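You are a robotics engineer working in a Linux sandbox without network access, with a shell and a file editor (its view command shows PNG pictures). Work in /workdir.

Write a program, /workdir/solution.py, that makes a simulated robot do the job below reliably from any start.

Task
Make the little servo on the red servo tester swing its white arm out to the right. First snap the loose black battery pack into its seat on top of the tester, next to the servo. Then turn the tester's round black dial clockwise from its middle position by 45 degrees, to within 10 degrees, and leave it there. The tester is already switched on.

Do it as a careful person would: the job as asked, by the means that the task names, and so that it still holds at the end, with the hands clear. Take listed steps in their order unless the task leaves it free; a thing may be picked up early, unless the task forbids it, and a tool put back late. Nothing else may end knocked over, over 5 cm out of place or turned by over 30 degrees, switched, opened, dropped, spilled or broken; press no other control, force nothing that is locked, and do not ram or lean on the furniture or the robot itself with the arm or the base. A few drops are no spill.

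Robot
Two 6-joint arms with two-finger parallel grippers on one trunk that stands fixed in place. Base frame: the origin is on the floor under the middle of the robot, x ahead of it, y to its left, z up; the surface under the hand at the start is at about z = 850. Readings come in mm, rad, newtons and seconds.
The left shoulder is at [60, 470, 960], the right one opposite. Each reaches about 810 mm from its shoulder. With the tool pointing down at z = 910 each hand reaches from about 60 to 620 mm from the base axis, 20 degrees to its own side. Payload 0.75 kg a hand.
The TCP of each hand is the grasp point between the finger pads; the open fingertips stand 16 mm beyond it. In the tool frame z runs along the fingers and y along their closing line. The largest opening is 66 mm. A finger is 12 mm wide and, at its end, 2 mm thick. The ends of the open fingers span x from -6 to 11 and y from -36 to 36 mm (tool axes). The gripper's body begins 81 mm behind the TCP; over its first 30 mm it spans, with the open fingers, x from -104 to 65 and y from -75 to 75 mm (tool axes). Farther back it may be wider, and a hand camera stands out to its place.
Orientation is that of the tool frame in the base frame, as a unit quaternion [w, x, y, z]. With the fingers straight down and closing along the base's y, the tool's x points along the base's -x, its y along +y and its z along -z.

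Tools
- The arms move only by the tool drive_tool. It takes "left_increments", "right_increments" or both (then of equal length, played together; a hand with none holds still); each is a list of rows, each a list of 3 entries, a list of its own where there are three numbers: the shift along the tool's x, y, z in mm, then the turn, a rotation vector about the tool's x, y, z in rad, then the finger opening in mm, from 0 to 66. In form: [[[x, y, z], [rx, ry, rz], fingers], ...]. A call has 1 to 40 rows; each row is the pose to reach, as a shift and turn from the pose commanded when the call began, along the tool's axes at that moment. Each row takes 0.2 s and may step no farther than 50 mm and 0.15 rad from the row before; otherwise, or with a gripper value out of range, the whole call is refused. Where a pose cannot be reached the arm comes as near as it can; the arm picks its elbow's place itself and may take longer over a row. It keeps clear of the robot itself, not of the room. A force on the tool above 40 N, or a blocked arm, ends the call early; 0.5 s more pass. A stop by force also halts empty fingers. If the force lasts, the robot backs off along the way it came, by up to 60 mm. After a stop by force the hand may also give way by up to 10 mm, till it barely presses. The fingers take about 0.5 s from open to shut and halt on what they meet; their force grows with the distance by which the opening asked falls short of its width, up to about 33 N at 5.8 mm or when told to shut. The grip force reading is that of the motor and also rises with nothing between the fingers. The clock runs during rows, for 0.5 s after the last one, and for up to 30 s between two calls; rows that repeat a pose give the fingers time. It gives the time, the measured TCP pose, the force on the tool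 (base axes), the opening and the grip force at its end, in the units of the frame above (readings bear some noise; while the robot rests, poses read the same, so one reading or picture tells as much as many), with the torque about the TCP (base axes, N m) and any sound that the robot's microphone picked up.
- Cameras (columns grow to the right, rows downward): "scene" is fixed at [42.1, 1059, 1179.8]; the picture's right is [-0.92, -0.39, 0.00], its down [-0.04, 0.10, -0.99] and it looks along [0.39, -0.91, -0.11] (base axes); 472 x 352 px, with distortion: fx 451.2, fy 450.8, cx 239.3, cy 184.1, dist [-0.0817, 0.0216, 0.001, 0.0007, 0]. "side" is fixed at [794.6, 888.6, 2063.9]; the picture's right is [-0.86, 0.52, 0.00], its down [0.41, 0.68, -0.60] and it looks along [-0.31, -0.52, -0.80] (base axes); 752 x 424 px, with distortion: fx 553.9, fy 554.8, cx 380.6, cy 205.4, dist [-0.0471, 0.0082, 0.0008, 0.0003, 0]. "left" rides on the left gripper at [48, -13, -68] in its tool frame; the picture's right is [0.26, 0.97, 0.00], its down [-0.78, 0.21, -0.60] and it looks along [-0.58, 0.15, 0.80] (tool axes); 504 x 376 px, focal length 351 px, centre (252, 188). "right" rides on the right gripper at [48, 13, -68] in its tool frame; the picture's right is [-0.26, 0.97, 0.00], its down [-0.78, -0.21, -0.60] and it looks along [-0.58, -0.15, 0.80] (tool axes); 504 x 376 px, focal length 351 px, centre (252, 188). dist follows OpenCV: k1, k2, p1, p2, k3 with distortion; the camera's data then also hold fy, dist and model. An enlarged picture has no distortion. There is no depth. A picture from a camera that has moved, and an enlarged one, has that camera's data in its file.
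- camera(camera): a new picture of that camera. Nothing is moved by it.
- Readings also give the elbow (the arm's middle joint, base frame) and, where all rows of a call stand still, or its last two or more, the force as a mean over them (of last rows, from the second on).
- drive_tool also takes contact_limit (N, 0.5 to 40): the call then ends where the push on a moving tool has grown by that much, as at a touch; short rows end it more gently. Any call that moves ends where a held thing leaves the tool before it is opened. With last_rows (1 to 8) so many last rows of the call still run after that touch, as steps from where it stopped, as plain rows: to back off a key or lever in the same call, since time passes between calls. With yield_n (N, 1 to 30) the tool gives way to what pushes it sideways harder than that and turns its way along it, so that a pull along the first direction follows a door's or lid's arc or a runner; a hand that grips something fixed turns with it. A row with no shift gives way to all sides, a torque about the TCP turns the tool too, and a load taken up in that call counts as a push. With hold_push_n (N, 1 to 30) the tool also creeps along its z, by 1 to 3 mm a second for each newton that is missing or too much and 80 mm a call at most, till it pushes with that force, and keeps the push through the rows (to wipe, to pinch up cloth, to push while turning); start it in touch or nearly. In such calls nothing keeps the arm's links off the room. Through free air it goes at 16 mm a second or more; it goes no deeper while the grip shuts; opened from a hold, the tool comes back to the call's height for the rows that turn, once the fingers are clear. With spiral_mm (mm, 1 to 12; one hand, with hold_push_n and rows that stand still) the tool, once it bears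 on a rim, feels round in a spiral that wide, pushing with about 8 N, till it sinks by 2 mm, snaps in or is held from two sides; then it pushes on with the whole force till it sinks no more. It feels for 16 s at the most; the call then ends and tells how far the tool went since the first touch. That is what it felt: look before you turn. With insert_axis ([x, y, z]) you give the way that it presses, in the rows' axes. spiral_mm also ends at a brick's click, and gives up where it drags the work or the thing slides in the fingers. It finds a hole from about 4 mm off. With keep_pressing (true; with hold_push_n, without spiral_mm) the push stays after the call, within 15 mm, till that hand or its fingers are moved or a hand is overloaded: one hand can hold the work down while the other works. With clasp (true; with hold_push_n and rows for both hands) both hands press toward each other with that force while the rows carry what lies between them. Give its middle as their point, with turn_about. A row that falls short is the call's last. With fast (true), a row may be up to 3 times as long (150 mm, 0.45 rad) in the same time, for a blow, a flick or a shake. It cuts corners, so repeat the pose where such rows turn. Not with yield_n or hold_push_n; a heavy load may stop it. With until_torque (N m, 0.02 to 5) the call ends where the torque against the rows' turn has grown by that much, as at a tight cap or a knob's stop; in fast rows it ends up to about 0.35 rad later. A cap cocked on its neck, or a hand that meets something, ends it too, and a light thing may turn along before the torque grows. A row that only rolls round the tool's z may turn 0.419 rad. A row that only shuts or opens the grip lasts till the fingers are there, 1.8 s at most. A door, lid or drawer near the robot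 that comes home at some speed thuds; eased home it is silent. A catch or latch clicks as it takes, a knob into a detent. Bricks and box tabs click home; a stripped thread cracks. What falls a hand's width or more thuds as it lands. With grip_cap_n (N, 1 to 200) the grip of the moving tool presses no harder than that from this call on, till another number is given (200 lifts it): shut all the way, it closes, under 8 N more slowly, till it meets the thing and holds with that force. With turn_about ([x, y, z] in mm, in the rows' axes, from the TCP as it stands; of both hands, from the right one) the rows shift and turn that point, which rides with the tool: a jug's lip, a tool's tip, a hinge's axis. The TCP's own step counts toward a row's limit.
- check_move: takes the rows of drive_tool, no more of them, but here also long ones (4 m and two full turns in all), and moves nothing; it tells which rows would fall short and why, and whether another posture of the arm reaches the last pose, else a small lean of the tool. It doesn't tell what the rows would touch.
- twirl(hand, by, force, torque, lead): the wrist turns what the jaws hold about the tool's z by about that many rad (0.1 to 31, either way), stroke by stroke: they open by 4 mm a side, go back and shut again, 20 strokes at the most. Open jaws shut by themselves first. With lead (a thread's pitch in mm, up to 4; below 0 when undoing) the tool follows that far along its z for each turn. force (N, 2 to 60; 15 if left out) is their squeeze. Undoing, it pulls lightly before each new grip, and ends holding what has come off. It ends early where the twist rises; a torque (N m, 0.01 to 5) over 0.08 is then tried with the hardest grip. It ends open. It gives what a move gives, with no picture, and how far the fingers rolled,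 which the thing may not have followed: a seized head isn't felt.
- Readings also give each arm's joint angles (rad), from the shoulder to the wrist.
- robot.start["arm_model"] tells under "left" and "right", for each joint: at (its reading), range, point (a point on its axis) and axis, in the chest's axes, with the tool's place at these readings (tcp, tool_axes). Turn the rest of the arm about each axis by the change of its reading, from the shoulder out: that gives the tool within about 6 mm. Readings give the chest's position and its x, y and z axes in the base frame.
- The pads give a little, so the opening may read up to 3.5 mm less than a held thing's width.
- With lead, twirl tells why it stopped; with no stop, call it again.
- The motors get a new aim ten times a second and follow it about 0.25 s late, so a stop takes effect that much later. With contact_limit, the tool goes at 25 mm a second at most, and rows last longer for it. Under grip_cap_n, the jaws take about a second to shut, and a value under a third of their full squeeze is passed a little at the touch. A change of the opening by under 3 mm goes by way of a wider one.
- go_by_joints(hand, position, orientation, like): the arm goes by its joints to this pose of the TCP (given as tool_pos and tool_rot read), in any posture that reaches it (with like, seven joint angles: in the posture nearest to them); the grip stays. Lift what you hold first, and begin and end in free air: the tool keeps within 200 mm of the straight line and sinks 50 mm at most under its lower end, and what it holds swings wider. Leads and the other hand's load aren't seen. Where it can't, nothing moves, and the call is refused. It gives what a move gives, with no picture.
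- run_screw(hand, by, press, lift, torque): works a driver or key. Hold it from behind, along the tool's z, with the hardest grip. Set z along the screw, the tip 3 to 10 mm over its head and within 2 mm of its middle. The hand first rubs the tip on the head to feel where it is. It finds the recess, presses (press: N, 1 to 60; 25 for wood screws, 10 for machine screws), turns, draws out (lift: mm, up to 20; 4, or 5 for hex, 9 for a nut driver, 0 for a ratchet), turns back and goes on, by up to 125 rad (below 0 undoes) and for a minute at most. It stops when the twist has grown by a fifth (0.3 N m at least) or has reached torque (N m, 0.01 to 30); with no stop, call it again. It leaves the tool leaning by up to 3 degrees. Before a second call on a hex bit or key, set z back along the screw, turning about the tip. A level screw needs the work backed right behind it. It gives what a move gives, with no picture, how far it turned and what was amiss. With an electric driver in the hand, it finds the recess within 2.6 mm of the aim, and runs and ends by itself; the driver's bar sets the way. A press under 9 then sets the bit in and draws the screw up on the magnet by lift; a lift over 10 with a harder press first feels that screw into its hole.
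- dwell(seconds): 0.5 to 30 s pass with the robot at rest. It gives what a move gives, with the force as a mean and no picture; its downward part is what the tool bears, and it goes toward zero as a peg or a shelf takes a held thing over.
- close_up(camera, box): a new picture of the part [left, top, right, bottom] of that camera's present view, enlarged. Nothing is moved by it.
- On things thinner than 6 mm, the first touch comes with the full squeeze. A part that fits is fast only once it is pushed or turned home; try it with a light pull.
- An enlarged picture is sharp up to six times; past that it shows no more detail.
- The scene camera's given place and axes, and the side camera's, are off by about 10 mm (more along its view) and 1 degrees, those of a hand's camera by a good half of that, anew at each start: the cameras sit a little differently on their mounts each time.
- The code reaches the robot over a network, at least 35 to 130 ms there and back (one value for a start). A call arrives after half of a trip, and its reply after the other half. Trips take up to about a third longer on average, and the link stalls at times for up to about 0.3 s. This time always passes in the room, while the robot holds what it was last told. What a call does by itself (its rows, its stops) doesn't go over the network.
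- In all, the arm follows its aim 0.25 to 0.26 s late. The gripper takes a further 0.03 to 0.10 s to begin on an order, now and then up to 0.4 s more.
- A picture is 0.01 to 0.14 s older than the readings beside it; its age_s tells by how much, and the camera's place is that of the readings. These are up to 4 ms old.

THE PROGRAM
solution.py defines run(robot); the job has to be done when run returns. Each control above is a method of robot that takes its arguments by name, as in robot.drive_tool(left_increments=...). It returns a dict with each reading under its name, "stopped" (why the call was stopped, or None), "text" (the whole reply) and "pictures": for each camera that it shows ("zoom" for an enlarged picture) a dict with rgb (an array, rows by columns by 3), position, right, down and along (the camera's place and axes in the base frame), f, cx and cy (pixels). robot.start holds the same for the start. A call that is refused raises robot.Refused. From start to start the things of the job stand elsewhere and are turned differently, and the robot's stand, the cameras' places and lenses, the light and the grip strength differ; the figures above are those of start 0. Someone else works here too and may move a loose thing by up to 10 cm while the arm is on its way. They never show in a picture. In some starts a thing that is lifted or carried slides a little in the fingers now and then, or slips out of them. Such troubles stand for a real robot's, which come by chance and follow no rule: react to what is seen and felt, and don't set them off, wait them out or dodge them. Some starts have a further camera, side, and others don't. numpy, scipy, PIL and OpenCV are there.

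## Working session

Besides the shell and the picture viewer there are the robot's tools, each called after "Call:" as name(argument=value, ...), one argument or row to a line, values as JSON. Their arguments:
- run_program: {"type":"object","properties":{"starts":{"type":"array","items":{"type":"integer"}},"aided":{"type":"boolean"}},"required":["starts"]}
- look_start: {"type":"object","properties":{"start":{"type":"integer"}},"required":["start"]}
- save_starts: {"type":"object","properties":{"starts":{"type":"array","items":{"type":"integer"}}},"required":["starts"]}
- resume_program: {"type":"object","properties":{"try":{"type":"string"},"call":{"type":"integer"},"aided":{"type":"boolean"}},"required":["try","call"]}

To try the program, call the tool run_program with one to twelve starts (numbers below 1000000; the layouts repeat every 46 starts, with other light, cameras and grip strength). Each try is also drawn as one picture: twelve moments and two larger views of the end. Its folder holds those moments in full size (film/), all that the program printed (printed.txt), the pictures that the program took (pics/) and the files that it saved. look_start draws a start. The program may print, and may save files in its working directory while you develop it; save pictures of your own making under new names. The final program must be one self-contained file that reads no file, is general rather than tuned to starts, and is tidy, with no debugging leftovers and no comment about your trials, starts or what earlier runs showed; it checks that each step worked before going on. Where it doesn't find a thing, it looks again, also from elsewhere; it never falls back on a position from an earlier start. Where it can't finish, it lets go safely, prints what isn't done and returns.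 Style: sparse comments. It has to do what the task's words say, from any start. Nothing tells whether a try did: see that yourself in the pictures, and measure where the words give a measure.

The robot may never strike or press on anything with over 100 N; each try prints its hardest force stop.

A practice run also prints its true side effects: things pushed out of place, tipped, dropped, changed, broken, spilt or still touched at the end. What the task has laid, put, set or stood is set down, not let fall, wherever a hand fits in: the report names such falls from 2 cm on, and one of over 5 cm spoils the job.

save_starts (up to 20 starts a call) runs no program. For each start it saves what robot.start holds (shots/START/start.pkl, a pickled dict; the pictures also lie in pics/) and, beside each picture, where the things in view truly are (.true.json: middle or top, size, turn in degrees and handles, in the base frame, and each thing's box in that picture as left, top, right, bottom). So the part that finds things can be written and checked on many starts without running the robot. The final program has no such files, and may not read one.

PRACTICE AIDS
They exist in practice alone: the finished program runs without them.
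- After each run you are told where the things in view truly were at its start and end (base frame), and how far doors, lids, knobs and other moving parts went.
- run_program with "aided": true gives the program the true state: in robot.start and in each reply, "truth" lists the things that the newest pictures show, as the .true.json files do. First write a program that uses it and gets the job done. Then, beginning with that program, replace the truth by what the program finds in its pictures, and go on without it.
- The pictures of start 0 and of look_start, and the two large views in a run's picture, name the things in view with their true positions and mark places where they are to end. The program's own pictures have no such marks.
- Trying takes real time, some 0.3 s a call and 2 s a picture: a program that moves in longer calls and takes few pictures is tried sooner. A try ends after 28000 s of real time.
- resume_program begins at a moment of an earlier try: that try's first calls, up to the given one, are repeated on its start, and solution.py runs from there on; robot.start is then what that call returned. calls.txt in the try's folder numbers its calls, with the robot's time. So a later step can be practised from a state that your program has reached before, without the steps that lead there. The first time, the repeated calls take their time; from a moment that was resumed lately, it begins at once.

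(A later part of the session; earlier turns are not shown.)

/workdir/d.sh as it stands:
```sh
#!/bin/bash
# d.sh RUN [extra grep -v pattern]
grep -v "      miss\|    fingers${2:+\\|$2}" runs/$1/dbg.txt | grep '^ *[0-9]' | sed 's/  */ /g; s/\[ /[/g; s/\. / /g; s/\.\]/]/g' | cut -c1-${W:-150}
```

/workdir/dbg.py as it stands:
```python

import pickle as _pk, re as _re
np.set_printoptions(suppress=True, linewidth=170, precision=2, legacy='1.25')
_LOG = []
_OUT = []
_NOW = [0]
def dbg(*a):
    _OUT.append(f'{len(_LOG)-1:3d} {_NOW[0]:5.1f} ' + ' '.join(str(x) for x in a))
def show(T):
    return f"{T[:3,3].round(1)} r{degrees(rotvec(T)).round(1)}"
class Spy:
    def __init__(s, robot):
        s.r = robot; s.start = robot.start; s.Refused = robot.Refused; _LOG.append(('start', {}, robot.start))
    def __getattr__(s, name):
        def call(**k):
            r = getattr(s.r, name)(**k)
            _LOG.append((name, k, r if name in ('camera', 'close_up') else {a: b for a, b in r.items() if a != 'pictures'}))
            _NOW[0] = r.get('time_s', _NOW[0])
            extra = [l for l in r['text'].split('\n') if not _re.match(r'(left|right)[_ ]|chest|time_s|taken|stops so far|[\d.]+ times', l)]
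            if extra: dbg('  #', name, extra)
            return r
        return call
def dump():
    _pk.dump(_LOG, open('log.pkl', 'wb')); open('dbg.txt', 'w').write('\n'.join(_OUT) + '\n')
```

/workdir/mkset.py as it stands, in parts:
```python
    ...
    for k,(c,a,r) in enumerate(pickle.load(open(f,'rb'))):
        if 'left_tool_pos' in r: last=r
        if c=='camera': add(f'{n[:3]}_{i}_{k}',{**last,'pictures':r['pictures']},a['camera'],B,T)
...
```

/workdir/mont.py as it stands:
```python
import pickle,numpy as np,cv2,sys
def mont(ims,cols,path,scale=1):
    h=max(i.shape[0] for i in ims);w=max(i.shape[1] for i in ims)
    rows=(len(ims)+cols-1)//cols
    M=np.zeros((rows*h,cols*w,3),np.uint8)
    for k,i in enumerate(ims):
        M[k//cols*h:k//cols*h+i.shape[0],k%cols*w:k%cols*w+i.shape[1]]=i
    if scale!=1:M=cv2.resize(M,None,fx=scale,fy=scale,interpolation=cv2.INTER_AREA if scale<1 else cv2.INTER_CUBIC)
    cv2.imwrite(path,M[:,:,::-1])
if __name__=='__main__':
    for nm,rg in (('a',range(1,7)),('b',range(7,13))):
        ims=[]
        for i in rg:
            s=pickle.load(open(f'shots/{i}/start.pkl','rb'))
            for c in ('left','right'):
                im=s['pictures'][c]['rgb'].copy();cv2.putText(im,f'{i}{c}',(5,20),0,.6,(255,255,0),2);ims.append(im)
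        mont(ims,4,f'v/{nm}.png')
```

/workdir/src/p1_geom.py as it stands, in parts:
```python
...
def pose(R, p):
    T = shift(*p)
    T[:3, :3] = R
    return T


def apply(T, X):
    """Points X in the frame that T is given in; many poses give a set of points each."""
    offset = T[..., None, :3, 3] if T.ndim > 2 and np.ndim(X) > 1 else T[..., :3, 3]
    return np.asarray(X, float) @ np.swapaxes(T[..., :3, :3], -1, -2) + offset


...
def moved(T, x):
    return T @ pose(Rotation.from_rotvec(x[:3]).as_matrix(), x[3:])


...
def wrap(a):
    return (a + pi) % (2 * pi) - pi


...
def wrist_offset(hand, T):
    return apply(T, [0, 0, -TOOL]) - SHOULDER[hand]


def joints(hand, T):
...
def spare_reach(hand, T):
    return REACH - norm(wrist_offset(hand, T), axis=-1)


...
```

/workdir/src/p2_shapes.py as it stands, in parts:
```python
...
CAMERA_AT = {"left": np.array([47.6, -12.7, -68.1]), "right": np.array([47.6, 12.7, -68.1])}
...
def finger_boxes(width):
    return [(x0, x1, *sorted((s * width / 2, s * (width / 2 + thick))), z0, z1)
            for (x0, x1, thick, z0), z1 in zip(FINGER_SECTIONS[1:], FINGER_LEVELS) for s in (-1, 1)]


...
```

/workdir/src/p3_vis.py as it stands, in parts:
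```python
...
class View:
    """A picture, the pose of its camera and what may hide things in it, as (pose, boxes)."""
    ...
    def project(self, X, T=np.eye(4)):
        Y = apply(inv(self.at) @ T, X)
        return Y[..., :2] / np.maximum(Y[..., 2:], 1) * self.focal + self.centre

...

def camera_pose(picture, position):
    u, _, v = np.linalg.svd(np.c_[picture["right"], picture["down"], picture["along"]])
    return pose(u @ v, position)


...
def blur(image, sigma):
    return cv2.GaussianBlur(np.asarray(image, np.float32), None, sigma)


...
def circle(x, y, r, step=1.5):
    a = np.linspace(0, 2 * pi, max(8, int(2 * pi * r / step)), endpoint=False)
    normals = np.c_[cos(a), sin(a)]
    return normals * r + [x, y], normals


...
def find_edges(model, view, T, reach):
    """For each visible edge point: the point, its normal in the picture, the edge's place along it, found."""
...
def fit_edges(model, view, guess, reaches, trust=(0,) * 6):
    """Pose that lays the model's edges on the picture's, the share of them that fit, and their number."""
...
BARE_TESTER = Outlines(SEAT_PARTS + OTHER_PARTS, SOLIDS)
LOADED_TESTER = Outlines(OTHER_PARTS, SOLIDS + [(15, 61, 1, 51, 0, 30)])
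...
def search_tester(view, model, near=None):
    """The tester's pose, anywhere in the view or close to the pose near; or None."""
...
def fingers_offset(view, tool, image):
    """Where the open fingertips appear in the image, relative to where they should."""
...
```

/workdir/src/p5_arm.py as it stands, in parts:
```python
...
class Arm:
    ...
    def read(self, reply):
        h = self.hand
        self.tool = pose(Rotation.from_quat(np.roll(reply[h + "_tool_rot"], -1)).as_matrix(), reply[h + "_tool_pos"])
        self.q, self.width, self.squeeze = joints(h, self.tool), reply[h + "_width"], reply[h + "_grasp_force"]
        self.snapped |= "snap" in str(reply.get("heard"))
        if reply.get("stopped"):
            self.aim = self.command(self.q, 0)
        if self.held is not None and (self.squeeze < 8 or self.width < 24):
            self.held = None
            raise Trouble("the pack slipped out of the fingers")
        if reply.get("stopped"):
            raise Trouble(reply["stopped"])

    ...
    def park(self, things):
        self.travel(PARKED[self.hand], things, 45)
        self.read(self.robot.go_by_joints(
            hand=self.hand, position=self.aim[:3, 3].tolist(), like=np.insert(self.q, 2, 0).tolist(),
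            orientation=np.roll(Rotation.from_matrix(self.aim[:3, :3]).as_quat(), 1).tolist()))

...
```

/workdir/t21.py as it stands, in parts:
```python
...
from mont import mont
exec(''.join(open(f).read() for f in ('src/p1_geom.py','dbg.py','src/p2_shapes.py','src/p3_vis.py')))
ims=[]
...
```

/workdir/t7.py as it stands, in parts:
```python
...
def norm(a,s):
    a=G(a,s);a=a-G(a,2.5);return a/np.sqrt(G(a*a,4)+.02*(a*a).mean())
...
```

View /workdir/v/b.png

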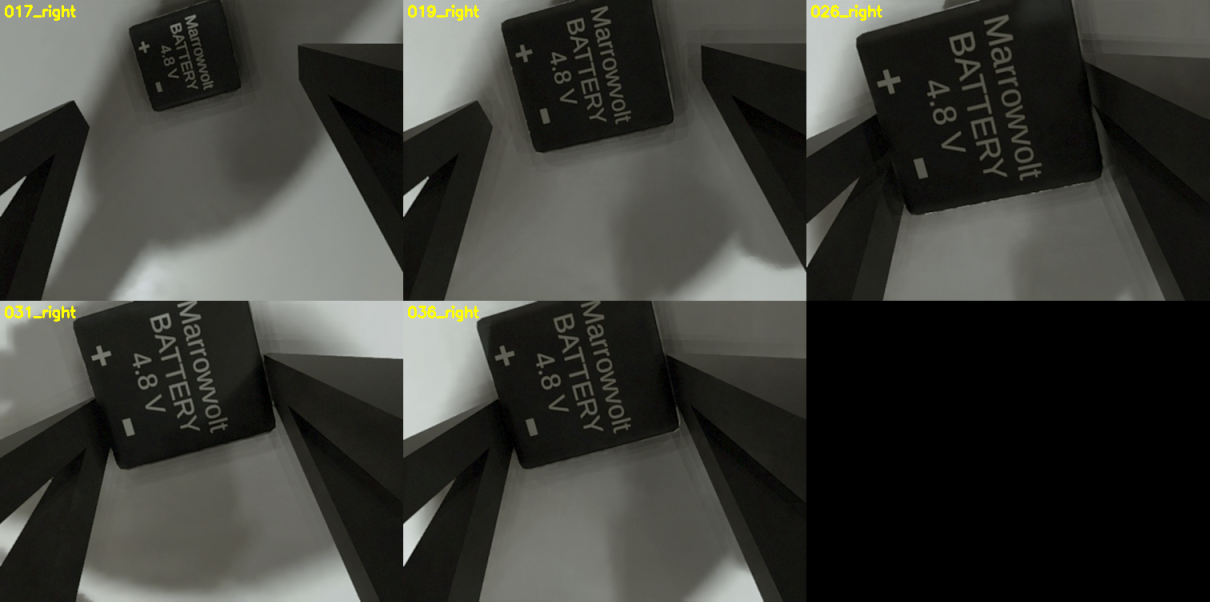

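```bash
cd /workdir; ./d.sh 017_start1 "    label\|    boxes\|    mark" | sed -n '71,200p' | grep -A3 -B1 "TROUBLE\|SLIDE" | head -50; echo; ./d.sh 017_start4 " tester \[\|    label\|    boxes\|    mark" | head -32; ./d.sh 017_start24 " tester \[\|    label\|    boxes\|    mark" | grep "held\|peck\|gripped\|dial\|turned"
```

```text
115 241.5 dial 44.6
115 241.5 SLIDE ('left', 27) [50.2 -3.2 0 ] r[0 0 -24.2]
118 254.9 tester [657.1 193.1 876.6] r[-0.2 -0 -17.2] 0.53 88 [0.3, 0.53, 0.53, 0.24]
118 254.9 close left 80 27 2.7 jump [4.9 3.4 -3.4] r[-0.2 -0 -0.2] q [0.4 0.44 1.27 0.02 0.91 3.03]
120 257.7 tester [657.4 192 877.2] r[-0.2 -0.1 -17.4] 0.43 60 [0.43, 0.43, 0.32, 0.29]
120 257.7 TROUBLE the tester is not where it was
127 279.6 tester [663.4 187.6 879.7] r[-0.7 -2.7 -16.7] 0.52 127 [0.52, 0.1, 0.19, 0.12, 0.16]
127 279.6 tester at [651.6 192.5 880 ] r[-0 0 -16.7]
128 279.6 in seat [1.9 1.1 -5.9] r[0.3 -1.4 0.6]
129 279.6 dial 44.7
129 279.6 SLIDE ('left', 27) [50.2 -3.2 0 ] r[0 0 -24.2]
132 293.0 tester [658.1 193.6 876.5] r[-0.1 -0 -17.1] 0.47 71 [0.47, 0.47, 0.48, 0.28]
132 293.0 close left 80 27 2.7 jump [6 2.9 -3.5] r[-0.1 -0 -0.4] q [0.4 0.45 1.27 0.01 0.91 3.04]
134 295.5 tester [657.2 192.3 877.3] r[-0 -0 -17.3] 0.44 58 [0.43, 0.43, 0.43, 0.28]
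134 295.5 TROUBLE the tester is not where it was
141 317.3 tester [663.8 188.3 879.2] r[-0.5 -2.7 -17 ] 0.54 132 [0.54, 0.08, 0.17, 0.13, 0.17]
141 317.3 tester at [651.9 192.6 880 ] r[-0 -0 -17]
142 317.3 in seat [1.4 0.9 -5.7] r[0.2 -1.5 1 ]
143 317.3 dial 44.5
143 317.3 SLIDE ('left', 27) [50.2 -3.2 0 ] r[0 0 -24.2]
146 330.5 tester [657.7 193.4 876.3] r[-0.2 0.1 -17.1] 0.47 72 [0.47, 0.47, 0.47, 0.29]
146 330.5 close left 80 27 2.7 jump [5.3 2.5 -3.7] r[-0.2 0.1 -0.1] q [0.4 0.45 1.27 0.02 0.91 3.03]
148 332.7 tester [657.2 192.4 877 ] r[-0 -0.1 -17.4] 0.45 60 [0.45, 0.45, 0.24, 0.29]
148 332.7 TROUBLE the tester is not where it was
155 354.4 tester [663.7 187.3 879.4] r[-0.5 -2.7 -16.8] 0.51 124 [0.51, 0.08, 0.17, 0.14, 0.1]
155 354.4 tester at [651.8 191.3 880 ] r[-0 -0 -16.8]
156 354.4 in seat [1.9 1.2 -5.5] r[0.2 -1.5 0.8]
157 354.4 dial 44.6
157 354.4 SLIDE ('left', 27) [50.2 -3.2 0 ] r[0 0 -24.2]
160 367.5 tester [657.5 193.8 876.7] r[-0.1 0.2 -17 ] 0.47 70 [0.45, 0.49, 0.46, 0.25]
160 367.5 close left 80 27 2.7 jump [4.7 4 -3.3] r[-0.1 0.1 -0.2] q [0.41 0.45 1.27 0.01 0.91 3.03]
162 370.0 tester [657.4 192.4 876.8] r[0.1 0 -17.2] 0.43 56 [0.43, 0.43, 0.37, 0.28]
162 370.0 TROUBLE the tester is not where it was
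169 391.6 tester [663.6 187.5 879.2] r[-0.7 -2.6 -17 ] 0.53 128 [0.53, 0.07, 0.19, 0.1, 0.13]
169 391.6 tester at [652.4 192.4 880 ] r[0 -0 -17]
170 391.6 in seat [-1 1.8 -6.7] r[0.4 -1.3 1 ]
171 391.6 dial 43.3
171 391.6 SLIDE ('left', 27) [50.2 -3.2 0 ] r[0 0 -24.2]
174 404.8 tester [657.5 193.4 877.3] r[-0 -0 -17.1] 0.5 78 [0.5, 0.5, 0.5, 0.28]
174 404.8 close left 80 27 2.7 jump [4.6 2.4 -2.7] r[-0 -0 -0.1] q [0.4 0.46 1.26 0.01 0.92 3.04]
176 407.6 tester [657 192 876.8] r[-0.2 0 -17.4] 0.44 60 [0.44, 0.44, 0.45, 0.32]
176 407.6 TROUBLE the tester is not where it was
183 429.4 tester [663.6 187.6 878.6] r[-0.7 -2.4 -16.7] 0.53 128 [0.53, 0.08, 0.19, 0.14, 0.16]
183 429.4 tester at [653.2 192.3 880 ] r[-0 -0 -16.7]
184 429.4 in seat [1.9 1.3 -4.6] r[0.4 -1.7 0.7]
185 429.4 dial 45.0
185 429.4 SLIDE ('left', 27) [50.2 -3.2 0 ] r[0 0 -24.2]
188 442.9 tester [657.3 193.5 877 ] r[0 0.1 -17.1] 0.48 75 [0.48, 0.48, 0.48, 0.37]
188 442.9 close left 80 27 2.8 jump [3.5 2.4 -3 ] r[0 0.1 -0.4] q [0.4 0.46 1.27 0.01 0.91 3.03]
190 445.5 tester [657.1 192.3 877.2] r[-0.2 -0.1 -17.5] 0.47 65 [0.47, 0.47, 0.28, 0.24]

 6 21.9 tester at [691.5 111.5 880 ] r[0 0 -86.8]
 9 27.8 pack at [449.4 -76.3 865 ] r[-0 -0 -92.4] up
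 9 27.8 SLIDE ('left', 166) [-22.2 -38.8 0 ] r[-0 0 -30]
 13 45.6 close left 80 174 5.7 jump [-6.9 -11.7 -2.1] r[-1.9 -0.6 2.3] q [0.59 0.84 0.72 -0.48 0.88 -2.47]
 15 48.5 close left 30 174 4.1 jump [-1 1.5 0.3] r[0.2 -0.2 0.2] q [0.56 0.88 0.79 -0.51 0.8 -2.37]
 18 54.1 gripped servo 55.4 19.2
 19 57.1 slid [1.2 -1.5 0.8] r[0 0.2 -1.4]
 23 62.7 dragged [-15.6 -35.5 0 ] r[-0 -0 -22.9]
 25 66.4 tester at [639.8 128.3 880 ] r[-0 -0 -108.2]
 27 71.2 tester at [641.3 130.3 880 ] r[-0 -0 -108.4]
 31 77.2 pack at [446.7 -101.2 865 ] r[-0 -0 -90.4] up
 31 77.2 MOVE PACK right 18 [380 -120 865] r[-0 -0 -120] False
 35 95.2 close right 80 18 0.1 jump [-16.6 1.8 2.2] r[1.5 6.9 -2.9] q [0.91 0.43 1.39 -0.37 1.08 -2.09]
 37 97.7 close right 30 18 0.1 jump [2.4 -3.9 0.4] r[-0.9 -0.5 0.2] q [0.91 0.47 1.51 -0.4 0.85 -1.93]
 40 103.0 gripped 43.2 24.8 off [0.5 2 -0.1] r[0.1 0 0.3]
 42 104.8 held moved [-0.4 0.4 0.8] r[0.4 -0 0.1]
 44 107.9 held moved [0.1 0.1 -0 ] r[0 -0.1 0.1]
 46 111.4 set down [-1.2 0.1 0.6] r[0.2 0.7 -0.4]
 54 132.1 tester at [640.4 127.4 880 ] r[-0 -0 -108.3]
 57 138.0 pack at [383.3 -124.8 865 ] r[-0 -0 -118.3] up
 57 138.0 SEAT ('left', 21) 1.9
 59 142.2 close left 80 21 1.9 jump [-1.8 2.3 -2.5] r[-1.3 -1.7 0.5] q [0.66 0.74 0.88 -0.31 0.83 -2.68]
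 61 145.0 close left 40 21 2.2 jump [-1.2 1.1 0.6] r[0.3 0.1 0 ] q [0.63 0.85 0.82 -0.25 0.8 -2.7 ]
 63 147.5 close left 15 21 2.2 jump [-0.7 0.2 0.8] r[-0.4 0.4 0 ] q [0.63 0.91 0.77 -0.27 0.78 -2.69]
 66 154.6 close left 80 21 0.5 jump [-3.8 0.3 -3.3] r[-4.8 -1.5 0.6] q [1.24 0.75 0.98 -0.6 0.93 -2.14]
 68 156.7 close left 30 21 0.7 jump [0.4 1.5 1.1] r[0.1 -0.8 -0.3] q [1.2 0.87 0.89 -0.5 0.92 -2.21]
 71 162.0 gripped 43.5 24.7 off [0.4 -0 -0.3] r[-0.1 -0.3 0.2]
 73 163.8 held moved [0.8 2 0.8] r[1.3 -0.7 0.1]
 75 167.8 held moved [-0.1 0.1 0.1] r[0.5 0.4 -0 ]
 75 167.8 past the pack [1.1 -0.3 0 ] r[0 -0 -0.3] 0.51 45
 76 170.3 # drive_tool ['stopped in row 6 (left hand): the force on the tool passed its limit at 40 N (the readings are from after the stop); the comm
 76 170.3 TROUBLE stopped in row 6 (left hand): the force on the tool passed its limit at 40 N (the readings are from after the stop); the commanded p
 24 65.8 gripped 47.6 33.0 off [-2 0.9 0.9] r[0.4 0.3 0 ]
 26 67.6 held moved [-1.7 0.9 0.8] r[-0.4 -0.8 0.5]
 29 83.7 held moved [-0.7 -0.1 -1.5] r[1.8 0.2 0.1]
 32 89.1 peck [0 0] [0.3 -0.1 5.6] r[-0.1 0.1 -0.4] -> [1.1 0.6 -0.2] r[-0.1 -0.2 0.2] True
 40 98.7 dial -0.1
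 47 119.3 dial -0.1
 50 126.2 gripped dial 22.5 9.6 off [1 0.6 0 ] r[-0.1 0.1 0.2]
 51 130.2 turned -45 -> 45.3
 59 138.8 dial 42.9
```

```bash
cd /workdir; cat > replay.py <<'EOF'
# helpers to look at logged pictures with the present vision code
import pickle,json,glob,sys
from mont import mont
exec(''.join(open(f).read() for f in ('src/p1_geom.py','dbg.py','src/p2_shapes.py','src/p3_vis.py')))
def tool_of(r,h): return pose(Rotation.from_quat(np.roll(r[h+'_tool_rot'],-1)).as_matrix(),r[h+'_tool_pos'])
_L={}
def log(run):
    if run not in _L: _L[run]=pickle.load(open(f'runs/{run}/log.pkl','rb'))
    return _L[run]
def getview(run,k):
    L=log(run);c,a,r=L[k];h=a['camera']
    last=[x[2] for x in L[:k] if 'left_tool_pos' in x[2]][-1];tool=tool_of(last,h)
    p=r['pictures'][h if c=='camera' else 'zoom']
    ims=[];v0=None
    for j,(c2,a2,r2) in enumerate(L):
        if j==0 or c2=='camera' and a2['camera']==h and len(ims)<3:
            ims.append(blur(np.log(np.float32(r2['pictures'][h]['rgb']).sum(2)+20),1))
    s=L[0][2];t0=tool_of(s,h);v0=View(s['pictures'][h],camera_pose(s['pictures'][h],apply(t0,CAMERA_AT[h])),[])
    o=fingers_offset(v0,t0,np.mean(ims,0))
    return View(p,camera_pose(p,apply(tool,CAMERA_AT[h]-o)),[(tool,finger_boxes(last[h+'_width']))]),tool
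def overlay(v,model,T,sc=2,name=''):
    im=cv2.resize(np.uint8(255*(v.rgb/255)**.6),None,fx=sc,fy=sc,interpolation=cv2.INTER_CUBIC)
    X,n,at,found=find_edges(model,v,T,2);uv=v.project(X,T);m=(uv*n).sum(1)-at
    for p,f,e in zip(uv,found,m): cv2.circle(im,tuple(int(c) for c in (p+.5)*sc),2,(0,255,0) if f and abs(e)<.8 else (255,255,0) if f else (0,128,255),-1)
    cv2.putText(im,name,(5,20),0,.6,(255,255,0),2)
    return im
def pic(v,name=''):
    im=np.uint8(255*(v.rgb/255)**.6);cv2.putText(im,name,(5,20),0,.6,(255,255,0),2);return im
def TT(x,y,z,*r): return pose(Rotation.from_rotvec(radians(r)).as_matrix(),[x,y,z])
EOF
python3 - <<'EOF'
exec(open('/workdir/replay.py').read())
ims=[]
for k,T,m in ((43,TT(660.3,193.2,878.2,.3,-1,-15.6),BARE_TESTER),(96,TT(663.5,188.1,879.1,-.6,-2.7,-17.3),LOADED_TESTER)):
    v,_=getview('017_start1',k);T=search_tester(v,m,T) if k>50 else fit_edges(m,v,T,(4,2,2))[0];ims.append(overlay(v,m,T,1.5 if k<50 else 3,str(k)))
ims[1]=ims[1][280:844,380:1136]
mont(ims,2,'v/a.png')
EOF
```

```text
(no output)
```

View /workdir/v/a.png

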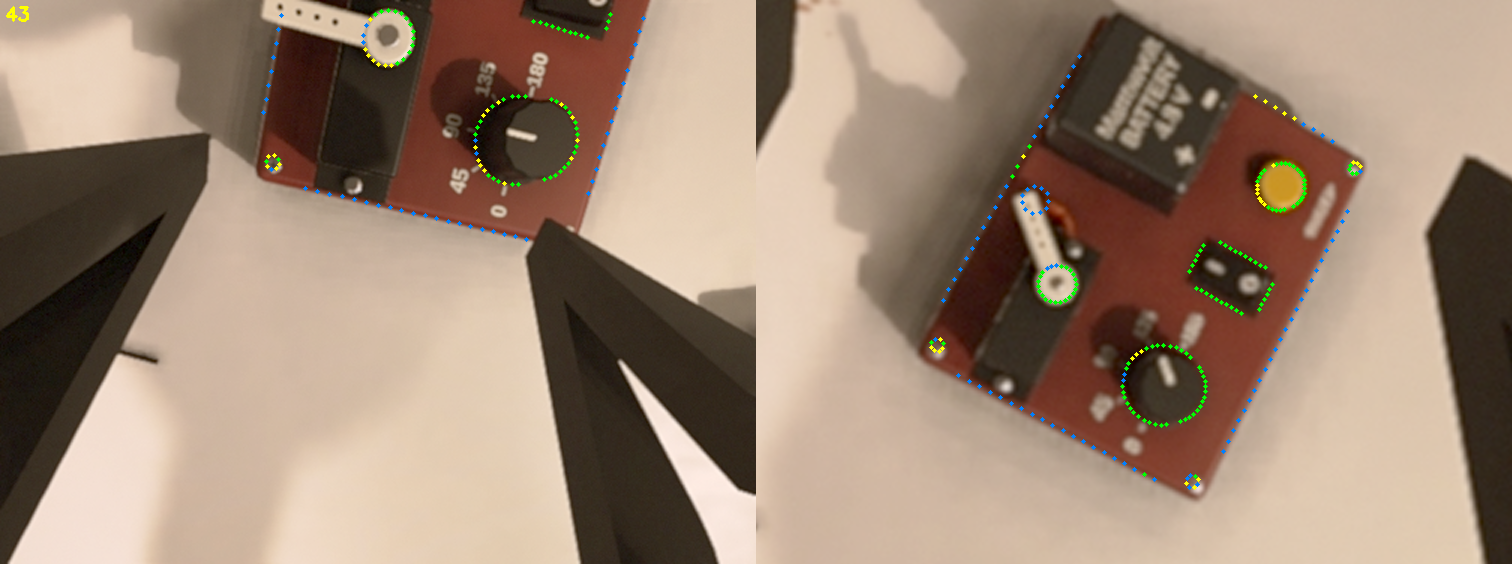

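```bash
cd /workdir; ./d.sh 017_start4 " tester \[\|    label\|    boxes\|    mark" | sed -n '33,70p'; python3 - <<'EOF'
exec(open('/workdir/replay.py').read())
L=log('017_start4')
for k in list(range(57,60))+list(range(70,80)):
    c,a,r=L[k]
    if c=='drive_tool':
        h=[x for x in a if x.endswith('increments')][0].split('_')[0]
        print(k,h,len(a[h+'_increments']),np.round(r[h+'_tool_pos']),r[h+'_contact_force'],r[h+'_wrist_torque'],np.round(a[h+'_increments'][-1][0],1))
ims=[pic(getview('017_start4',k)[0],str(k)) for k in (13,15,23,63,75)]
mont(ims,3,'v/a.png',.8)
EOF
```

```text
 78 174.5 held moved [0.2 -0.1 -0.1] r[-0.4 -0.4 -0 ]
 80 177.7 set down [1.2 0.7 0.2] r[0.4 -0.2 -0.1]
 89 201.3 tester at [640.9 127.2 880 ] r[0 -0 -108.3]
 92 206.5 pack at [381.7 -126 865 ] r[-0 -0 -118.3] up
 92 206.5 SEAT ('left', 21) 1.9
 94 210.6 close left 80 21 1.9 jump [-2 1.6 -2.3] r[-1.3 -1.7 0.4] q [0.66 0.75 0.87 -0.3 0.84 -2.68]
 96 213.4 close left 40 21 2.2 jump [-1 0.7 0.6] r[0.2 0.1 0.1] q [0.64 0.85 0.82 -0.28 0.81 -2.68]
 98 215.9 close left 15 21 2.2 jump [-0.5 0.4 0.4] r[-0.1 0.3 0 ] q [0.63 0.91 0.76 -0.26 0.79 -2.69]
101 223.3 close left 80 21 0.5 jump [-3.7 0.5 -3.4] r[-4.7 -1.5 0.6] q [1.25 0.75 0.97 -0.61 0.94 -2.13]
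103 225.4 close left 30 21 0.7 jump [0.1 1.3 1.1] r[0.2 -0.8 -0.3] q [1.2 0.87 0.89 -0.5 0.92 -2.19]
106 230.0 gripped 43.3 24.8 off [-0.3 1.7 0.9] r[0.5 0.1 -0.1]
108 231.8 held moved [0.3 2.3 1.1] r[1.6 -0.7 0.1]
110 235.8 held moved [-0.1 -0.1 0.1] r[-0.3 0.2 -0.1]
110 235.8 past the pack [0.8 -0.4 0 ] r[-0 -0 -0.3] 0.56 43
113 241.2 # drive_tool ['heard: snap', 'stopped in row 6 (left hand): the force on the tool passed its limit at 40 N (the readings are from after the 
113 241.2 TROUBLE stopped in row 6 (left hand): the force on the tool passed its limit at 40 N (the readings are from after the stop); the commanded p
122 265.4 tester at [635.3 130.3 880 ] r[0 0 -108.1]
123 265.4 in seat [0.7 1.2 -4.8] r[-3.5 -1.5 0 ]
124 265.4 dial -0.3
124 265.4 DIAL ('left', 9, 333) -45
126 270.2 close left 80 333 1.6 jump [3.4 2.6 -6 ] r[-0.2 -2.8 -0.2] q [0.7 0.85 0.63 -0.58 1.42 -1.95]
128 272.8 close left 32 333 2.7 jump [-2.3 1.6 2.2] r[-0.9 0.3 0.6] q [0.67 0.89 0.74 -0.54 1.26 -1.9 ]
129 272.8 dial 0.2
132 278.9 gripped dial 23.2 12.7 off [-0.2 -0.5 0.3] r[-0.3 -0.4 -0.1]
133 282.7 turned -45 -> 45.2
139 291.0 tester at [640.8 131.6 880 ] r[-0 -0 -108.2]
140 291.0 in seat [0.8 1.1 -3.7] r[-2.2 -1 0.1]
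141 291.0 dial 45.8
58 left 12 [620.  94. 975.] [-15.1, 10.2, -1.2] [0.3, 0.2, 0.11] [   2.2 -301.5   49.6]
70 left 8 [ 379. -119.  867.] [-7.2, 16.7, 2.1] [0.25, 0.2, 0.16] [-7.5 -1.2 29.1]
71 left 2 [ 380. -119.  867.] [-9.2, 23.6, 1.9] [0.13, 0.13, 0.12] [-0.  0.  0.]
72 left 6 [ 380. -119.  878.] [-1.2, 2.0, -9.0] [-0.27, -0.22, -0.17] [ 28.    4.8 -34.7]
74 left 15 [651.  90. 930.] [-14.3, 9.7, -1.0] [0.03, -0.14, -0.02] [ 137.3 -313.8   53.8]
76 left 6 [649.  91. 908.] [-6.5, 5.8, -1.9] [-0.26, -0.2, -0.11] [ 2.9  3.2 -6.6]
77 left 18 [ 379. -117.  887.] [3.6, -7.4, 4.5] [0.2, 0.24, 0.12] [-175.1  280.6  -95.2]
79 left 5 [ 378. -118.  874.] [2.4, -6.8, 4.5] [0.28, 0.24, 0.18] [-9.3  0.4 12.5]
```

View /workdir/v/a.png

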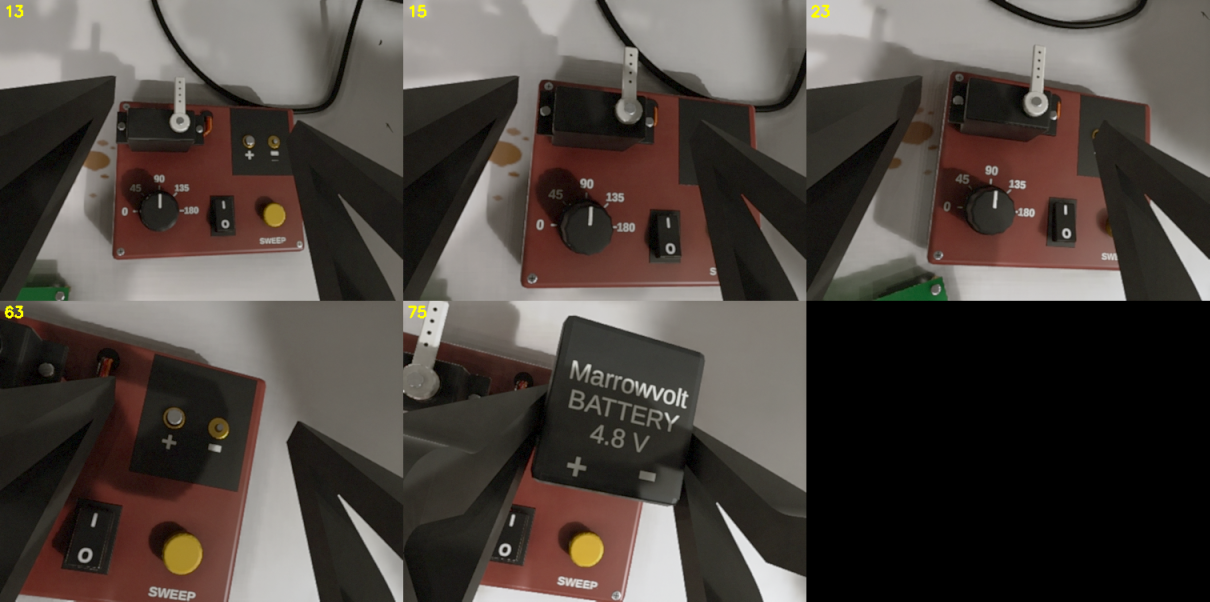

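```bash
cd /workdir; grep "miss" runs/017_start4/dbg.txt | awk '$1>=58 && $1<=76 || $1>=105 && $1<=116' | sed 's/  */ /g'; python3 - <<'EOF'
exec(open('/workdir/replay.py').read())
L=log('017_start4')
for k in (60,62,74,76,109,111,112,113):
    c,a,r=L[k]
    h='left'
    print(k,len(a[h+'_increments']),np.round(r[h+'_tool_pos'],1),r[h+'_contact_force'],joints(h,tool_of(r,h)),spare_reach(h,tool_of(r,h)).round())
    if k in(76,113): print(np.round([x[0] for x in a['left_increments']],1).tolist());print(r['text'][:330])
EOF
```

```text
 58 142.2 miss [-0.3 0.1 0.6] [ 0. -2. 1. -0. 0. 1.]
 60 145.0 miss [-0.8 -0.6 -1.4] [-1. -2. 8. 8. -7. -7.]
 62 147.5 miss [-0.1 -0.1 -0.8] [ 1. 1. 0. -2. 0. 3.]
 64 150.8 miss [ 0. 0.8 -13. ] [-1. 17. 5. -1. -5. -5.]
 65 154.6 miss [ 0.1 0.9 -4.4] [-1. 7. -2. 4. 5. -1.]
 67 156.7 miss [-1.2 -1.7 0.5] [ 3. 3. -7. 2. 2. -5.]
 70 160.3 miss [-0.8 -0. 0.2] [ 2. -1. 2. -4. 1. 9.]
 72 163.8 miss [-0.1 0.8 -8.4] [-0. 12. 1. -2. -2. 4.]
 74 167.8 miss [ 0.5 0.3 -2.7] [ -3. 9. -12. 9. 7. -11.]
105 228.8 miss [0.7 0.7 0. ] [ 0. -0. 2. -8. 1. 4.]
107 231.8 miss [-0. 1.1 -9.3] [-0. 18. -9. 3. 9. -3.]
109 235.8 miss [ 0.3 1.1 -5.5] [-3. 5. 4. 4. -3. 2.]
111 237.7 miss [ 1. -1.2 -0.5] [ 1. 15. -29. 1. 16. -4.]
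112 239.3 miss [-0.2 0.3 -1.5] [-0. 1. 2. 0. -0. -5.]
116 246.4 miss [-0.6 0.1 -4.8] [ 1. 4. 6. -2. -4. -1.]
60 6 [636.2  91.7 933.3] [-24.0, 16.5, -1.9] [ 0.63  0.85  0.82 -0.25  0.8  -2.7 ] 25.0
62 5 [646.1  89.8 911.1] [-24.2, 17.9, 0.3] [ 0.63  0.91  0.77 -0.27  0.78 -2.69] 21.0
74 15 [651.3  90.1 929.6] [-14.3, 9.7, -1.0] [ 0.62  0.98  0.57 -0.22  0.95 -2.76] 7.0
76 6 [648.8  91.3 908. ] [-6.5, 5.8, -1.9] [ 0.62  0.98  0.63 -0.23  0.9  -2.74] 11.0
[[12.0, 2.3, -16.8], [9.5, 2.6, -14.0], [7.1, 2.8, -11.3], [5.1, 3.0, -9.0], [3.6, 3.1, -7.4], [2.9, 3.2, -6.6]]
time_s: 170.3
left_tool_pos: [648.8, 91.3, 908.0]
left_tool_rot: [0.055, 0.935, -0.144, 0.32]
left_contact_force: [-6.5, 5.8, -1.9]
left_wrist_torque: [-0.26, -0.2, -0.11]
left_width: 43.5
left_grasp_force: 25.5
left_joint angles: [0.623, 0.977, 0.0, 0.634, -0.234, 0.902, -2.737]
left_elbow: [287.9, 305.2, 1079.4]
right_tool_pos
109 15 [652.   90.5 927.4] [3.0, -2.4, 2.5] [ 0.62  0.97  0.59 -0.23  0.93 -2.75] 8.0
111 5 [652.3  87.8 915.2] [30.5, -22.2, 0.1] [ 0.63  0.98  0.63 -0.25  0.88 -2.73] 10.0
112 5 [650.7  89.1 902.2] [32.0, -22.8, -1.1] [ 0.63  0.97  0.69 -0.26  0.83 -2.72] 14.0
113 6 [649.5  89.8 897.9] [-26.0, 19.4, -3.9] [ 0.63  0.96  0.71 -0.27  0.81 -2.69] 16.0
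[[-30.0, 1.9, 27.7], [-37.9, 0.8, 32.6], [-45.9, -0.2, 37.3], [-53.9, -1.3, 41.8], [-62.0, -2.4, 46.2], [-70.1, -3.5, 50.5]]
time_s: 241.2
left_tool_pos: [649.5, 89.8, 897.9]
left_tool_rot: [0.059, 0.93, -0.139, 0.335]
left_contact_force: [-26.0, 19.4, -3.9]
left_wrist_torque: [-0.37, -0.14, -0.1]
left_width: 43.3
left_grasp_force: 24.8
left_joint angles: [0.628, 0.96, 0.0, 0.717, -0.267, 0.81, -2.693]
left_elbow: [285.4, 305.5, 1084.3]
right_tool_pos
```

```bash
cd /workdir; cat > forces.py <<'EOF'
exec(open('/workdir/replay.py').read())
for run in sys.argv[1:]:
    out=[]
    for k,(c,a,r) in enumerate(log(run)):
        if c=='drive_tool':
            h=[x for x in a if x.endswith('increments')][0].split('_')[0]
            f=norm(r[h+'_contact_force']);s=spare_reach(h,tool_of(r,h))
            if f>24 or s<12: out.append(f'{k}{h[0]}:{f:.0f}N/{s:.0f}'+('!' if r.get('stopped') else ''))
    print(run,' '.join(out))
EOF
python3 forces.py 016_start0 016_start3 017_start1 017_start4 017_start24 017_start10
```

```text
016_start0 19l:27N/65 41r:9N/10 46r:25N/23 47r:28N/21 51r:27N/16 53r:27N/20 64r:26N/18 65r:14N/1 78r:4N/11 83r:25N/26 84r:26N/24 90r:25N/19 101r:28N/18 102r:8N/2 104r:37N/7 105r:33N/9 106r:7N/11 107r:28N/11 108r:18N/11 111r:29N/26
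016_start3 5r:33N/15 31r:29N/91 40r:31N/16 45r:25N/18 46r:30N/19 47r:33N/19 48r:26N/42 51r:28N/46
017_start1 5r:30N/16 12l:33N/23 14l:32N/20 16l:32N/19 17l:25N/17 19l:28N/68 23l:26N/72 30l:29N/33 33l:29N/52 35l:29N/52 36l:26N/50 38l:29N/65 41l:25N/68 46l:31N/23 55l:32N/27 57l:33N/32 58l:32N/40 68l:37N/14 72l:37N/25 76l:30N/30 90l:25N/112 95l:36N/12 105l:27N/45 107l:29N/46 110l:27N/49 117l:26N/81 126l:19N/12 130l:27N/68 140l:36N/10 144l:27N/69 154l:3N/11 158l:28N/67 168l:30N/10 173l:26N/80 182l:10N/11 186l:27N/68 194l:37N/18 197l:35N/22 198l:32N/22
017_start4 5r:26N/15 12l:33N/16 17l:28N/19 19l:25N/55 26l:31N/13 29l:24N/42 53l:25N/37 60l:29N/25 62l:30N/21 64l:31N/27 67l:29N/32 69l:25N/32 71l:25N/29 74l:17N/7 76l:9N/11! 83l:29N/33 93l:30N/30 95l:28N/25 100l:31N/41 104l:27N/32 105l:27N/29 109l:5N/8 111l:38N/10 112l:39N/14 113l:33N/16! 116l:30N/25 117l:26N/26 125l:33N/10
017_start24 37r:31N/16 51l:32N/20
017_start10 5r:31N/15 7r:26N/62 11r:31N/33 16r:25N/47
```

```bash
cd /workdir; grep "miss" runs/017_start4/dbg.txt | awk '$1>=77 && $1<=88 || $1>=113 && $1<=126' | sed 's/  */ /g'; grep -h "stopped" runs/0*/printed.txt runs/0*/calls.txt | cut -c1-220 | sort | uniq -c | head; sed -n '76,80p;113,117p' runs/017_start4/calls.txt | cut -c1-200
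```

```text
 77 174.5 miss [ 0.2 0.8 -4.8] [-2. 3. 9. 3. -9. 4.]
 79 176.3 miss [-0.5 -0.1 0.3] [ 1. -2. 3. -3. -1. 8.]
 83 182.5 miss [ 0.2 -0.9 0.8] [ 0. 0. -2. -0. -4. 0.]
 86 193.1 miss [-3.6 1.9 6.1] [ -3. -26. 0. -5. -6. -8.]
 88 201.3 miss [-1.2 1.3 -0.8] [ 1. -1. 2. -1. 9. 11.]
116 246.4 miss [-0.6 0.1 -4.8] [ 1. 4. 6. -2. -4. -1.]
119 257.1 miss [-4.6 1.4 5.3] [ -0. -31. 7. -5. -10. -4.]
121 265.4 miss [ 1.2 -1.9 2.1] [ 1. -0. -1. -2. -13. -2.]
125 270.2 miss [-0.3 1.2 -1.3] [-2. 3. -3. 3. 6. 5.]
      2 Setback: stopped in row 6 (left hand): the force on the tool passed its limit at 40 N (the readings are from after the stop); the commanded pose is now the measured one
76 170.3 s drive_tool
77 174.5 s drive_tool
78 174.6 s camera
79 176.3 s drive_tool
80 177.7 s drive_tool
113 241.2 s drive_tool
114 242.0 s drive_tool
115 243.6 s drive_tool
116 246.4 s drive_tool
117 247.6 s drive_tool
```

```bash
cd /workdir; cat > lags.py <<'EOF'
exec(open('/workdir/replay.py').read())
rows=[]
for run in sys.argv[1:]:
    aim={};q={}
    for k,(c,a,r) in enumerate(log(run)):
        if c=='go_by_joints':
            aim[a['hand']]=pose(Rotation.from_quat(np.roll(a['orientation'],-1)).as_matrix(),a['position'])
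        if c=='drive_tool':
            h=[x for x in a if x.endswith('increments')][0].split('_')[0]
            if r.get('stopped'): aim.pop(h,None)
            if h in aim:
                P=np.array([aim[h]]+[moved(aim[h],np.r_[x[1],x[0]]) for x in a[h+'_increments']]);aim[h]=P[-1]
                qc=joints(h,P);qn=joints(h,tool_of(r,h))
                if len(P)>5 and r[h+'_grasp_force']<5:
                    late=qc[-1]-qc[-5];last=qc[-1]-qc[-2]
                    for j in range(6):
                        if abs(late[j])>.006 and late[j]*last[j]>0 and (qn[j]-q[h][j])*late[j]>0:
                            rows.append((sys.argv.index(run),SIDE[h],j,np.sign(late[j]),wrap(qn[j]-qc[-1,j]),norm(wrist_offset(h,P[-1])[:2]),norm((P[-1,:3,3]-SHOULDER[h])[:2]),*qn))
        if 'left_tool_pos' in r: q={h:joints(h,tool_of(r,h)) for h in SIDE}
R=np.array(rows);np.save('v/lags.npy',R)
for j in range(6):
  for w in(-1,1):
    m=R[(R[:,2]==j)&(R[:,3]==w)];x=(m[:,5]-550)/100
    A=np.c_[np.ones(len(m)),x];c=np.linalg.lstsq(A,m[:,4],rcond=None)[0]
    print(j,w,len(m),'mean %.1f sd %.1f  at550 %.1f slope/100mm %.1f res %.1f'%(1e3*m[:,4].mean(),1e3*m[:,4].std(),*1e3*c,1e3*(m[:,4]-A@c).std()))
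m=R[(R[:,2]==1)&(R[:,3]==-1)]
for i in np.unique(m[:,0]):
  for s in(-1,1):
    x=m[(m[:,0]==i)&(m[:,1]==s)];x=x[np.argsort(x[:,5])];print(int(i),s,' '.join(f'{a:.0f}:{1e3*b:.0f}' for a,b in x[:,[5,4]]))
EOF
python3 lags.py 016_start0 016_start3 017_start1 017_start4 017_start24 017_start10 | cut -c1-230
```

```text
0 -1 68 mean 2.5 sd 1.5  at550 2.8 slope/100mm 0.2 res 1.4
0 1 58 mean -2.7 sd 1.1  at550 -2.6 slope/100mm 0.2 res 1.0
1 -1 79 mean 39.7 sd 12.0  at550 53.8 slope/100mm 9.9 res 2.4
1 1 97 mean 6.3 sd 2.7  at550 6.9 slope/100mm 1.4 res 2.6
2 -1 75 mean 13.4 sd 5.4  at550 14.8 slope/100mm 3.6 res 5.1
2 1 84 mean -1.2 sd 3.6  at550 -0.8 slope/100mm 0.3 res 3.6
3 -1 62 mean 4.7 sd 4.3  at550 4.2 slope/100mm -0.6 res 4.3
3 1 66 mean -2.7 sd 3.8  at550 -2.8 slope/100mm -0.2 res 3.8
4 -1 111 mean 5.0 sd 5.0  at550 4.5 slope/100mm -0.7 res 5.0
4 1 74 mean -1.3 sd 4.1  at550 -0.5 slope/100mm 0.6 res 4.0
5 -1 64 mean 3.6 sd 4.2  at550 3.7 slope/100mm 0.1 res 4.2
5 1 76 mean -4.2 sd 3.9  at550 -3.7 slope/100mm 0.5 res 3.8
1 -1 223:19 462:49 502:47
1 1 223:18 224:22 227:18 229:18 384:35 385:36 397:36 400:35 402:40 404:36 408:37 435:44 468:44 482:45 560:51 560:53 560:52
2 -1 
2 1 222:21 228:19 371:33 441:42 487:47 487:49 500:49 519:51
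3 -1 222:24 223:26 223:22 225:25 225:22 226:22 226:26 439:48 454:45 460:50 463:48 466:43 468:47 469:49 469:44 469:48 473:46 476:47 477:49 478:48 478:49 478:47 490:47 495:48 495:49 515:51 516:53 543:55 546:54 550:53
3 1 227:23
4 -1 221:20 222:21 443:47 446:49 495:48 509:54 516:50 552:51 552:52
4 1 225:21 226:22 438:40 455:42
5 -1 223:21 482:49 562:52
5 1 225:21 388:37 448:42 450:44
```

```bash
cd /workdir; python3 - <<'EOF'
import numpy as np
R=np.load('v/lags.npy')
for j in (1,2,4):
  for w in(-1,1):
    m=R[(R[:,2]==j)&(R[:,3]==w)];el=305.85*np.sin(m[:,8]+.196)
    for nm,A in (('w',np.c_[m[:,5]]),('w,1',np.c_[m[:,5],np.ones(len(m))*100]),('t,1',np.c_[m[:,6],np.ones(len(m))*100]),('e,w,t,1',np.c_[el,m[:,5],m[:,6],np.ones(len(m))*100])):
        c=np.linalg.lstsq(A,m[:,4],rcond=None)[0];print(j,w,nm,(c*1e5).round(1),'res %.1f'%(1e3*(m[:,4]-A@c).std()),end=' | ')
    print()
EOF
```

```text
1 -1 w [9.7] res 2.4 | 1 -1 w,1 [ 9.9 -0.8] res 2.4 | 1 -1 t,1 [7.2 4.7] res 2.6 | 1 -1 e,w,t,1 [2.7 3.5 2.9 8.2] res 2.3 | 
1 1 w [1.2] res 2.6 | 1 1 w,1 [ 1.4 -1. ] res 2.6 | 1 1 t,1 [ 1.2 -0.8] res 2.6 | 1 1 e,w,t,1 [ 3.2 -1.6  0.6  3.5] res 2.6 | 
2 -1 w [2.6] res 5.1 | 2 -1 w,1 [ 3.6 -5.2] res 5.1 | 2 -1 t,1 [2.1 0.7] res 5.3 | 2 -1 e,w,t,1 [ 3.6  1.6 -0.8  2.3] res 5.1 | 
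2 1 w [-0.2] res 3.6 | 2 1 w,1 [ 0.3 -2.6] res 3.6 | 2 1 t,1 [ 0.3 -2.5] res 3.6 | 2 1 e,w,t,1 [ -9.7   8.2   1.  -27.5] res 3.5 | 
4 -1 w [1.] res 5.1 | 4 -1 w,1 [-0.7  8.4] res 5.0 | 4 -1 t,1 [-0.5  8.2] res 5.0 | 4 -1 e,w,t,1 [ 9.3 -7.6 -0.4 25.7] res 4.9 | 
4 1 w [-0.2] res 4.1 | 4 1 w,1 [ 0.6 -3.7] res 4.0 | 4 1 t,1 [ 0.6 -4.4] res 3.9 | 4 1 e,w,t,1 [  5.5 -10.6   4.6  13.4] res 3.6 | 
```

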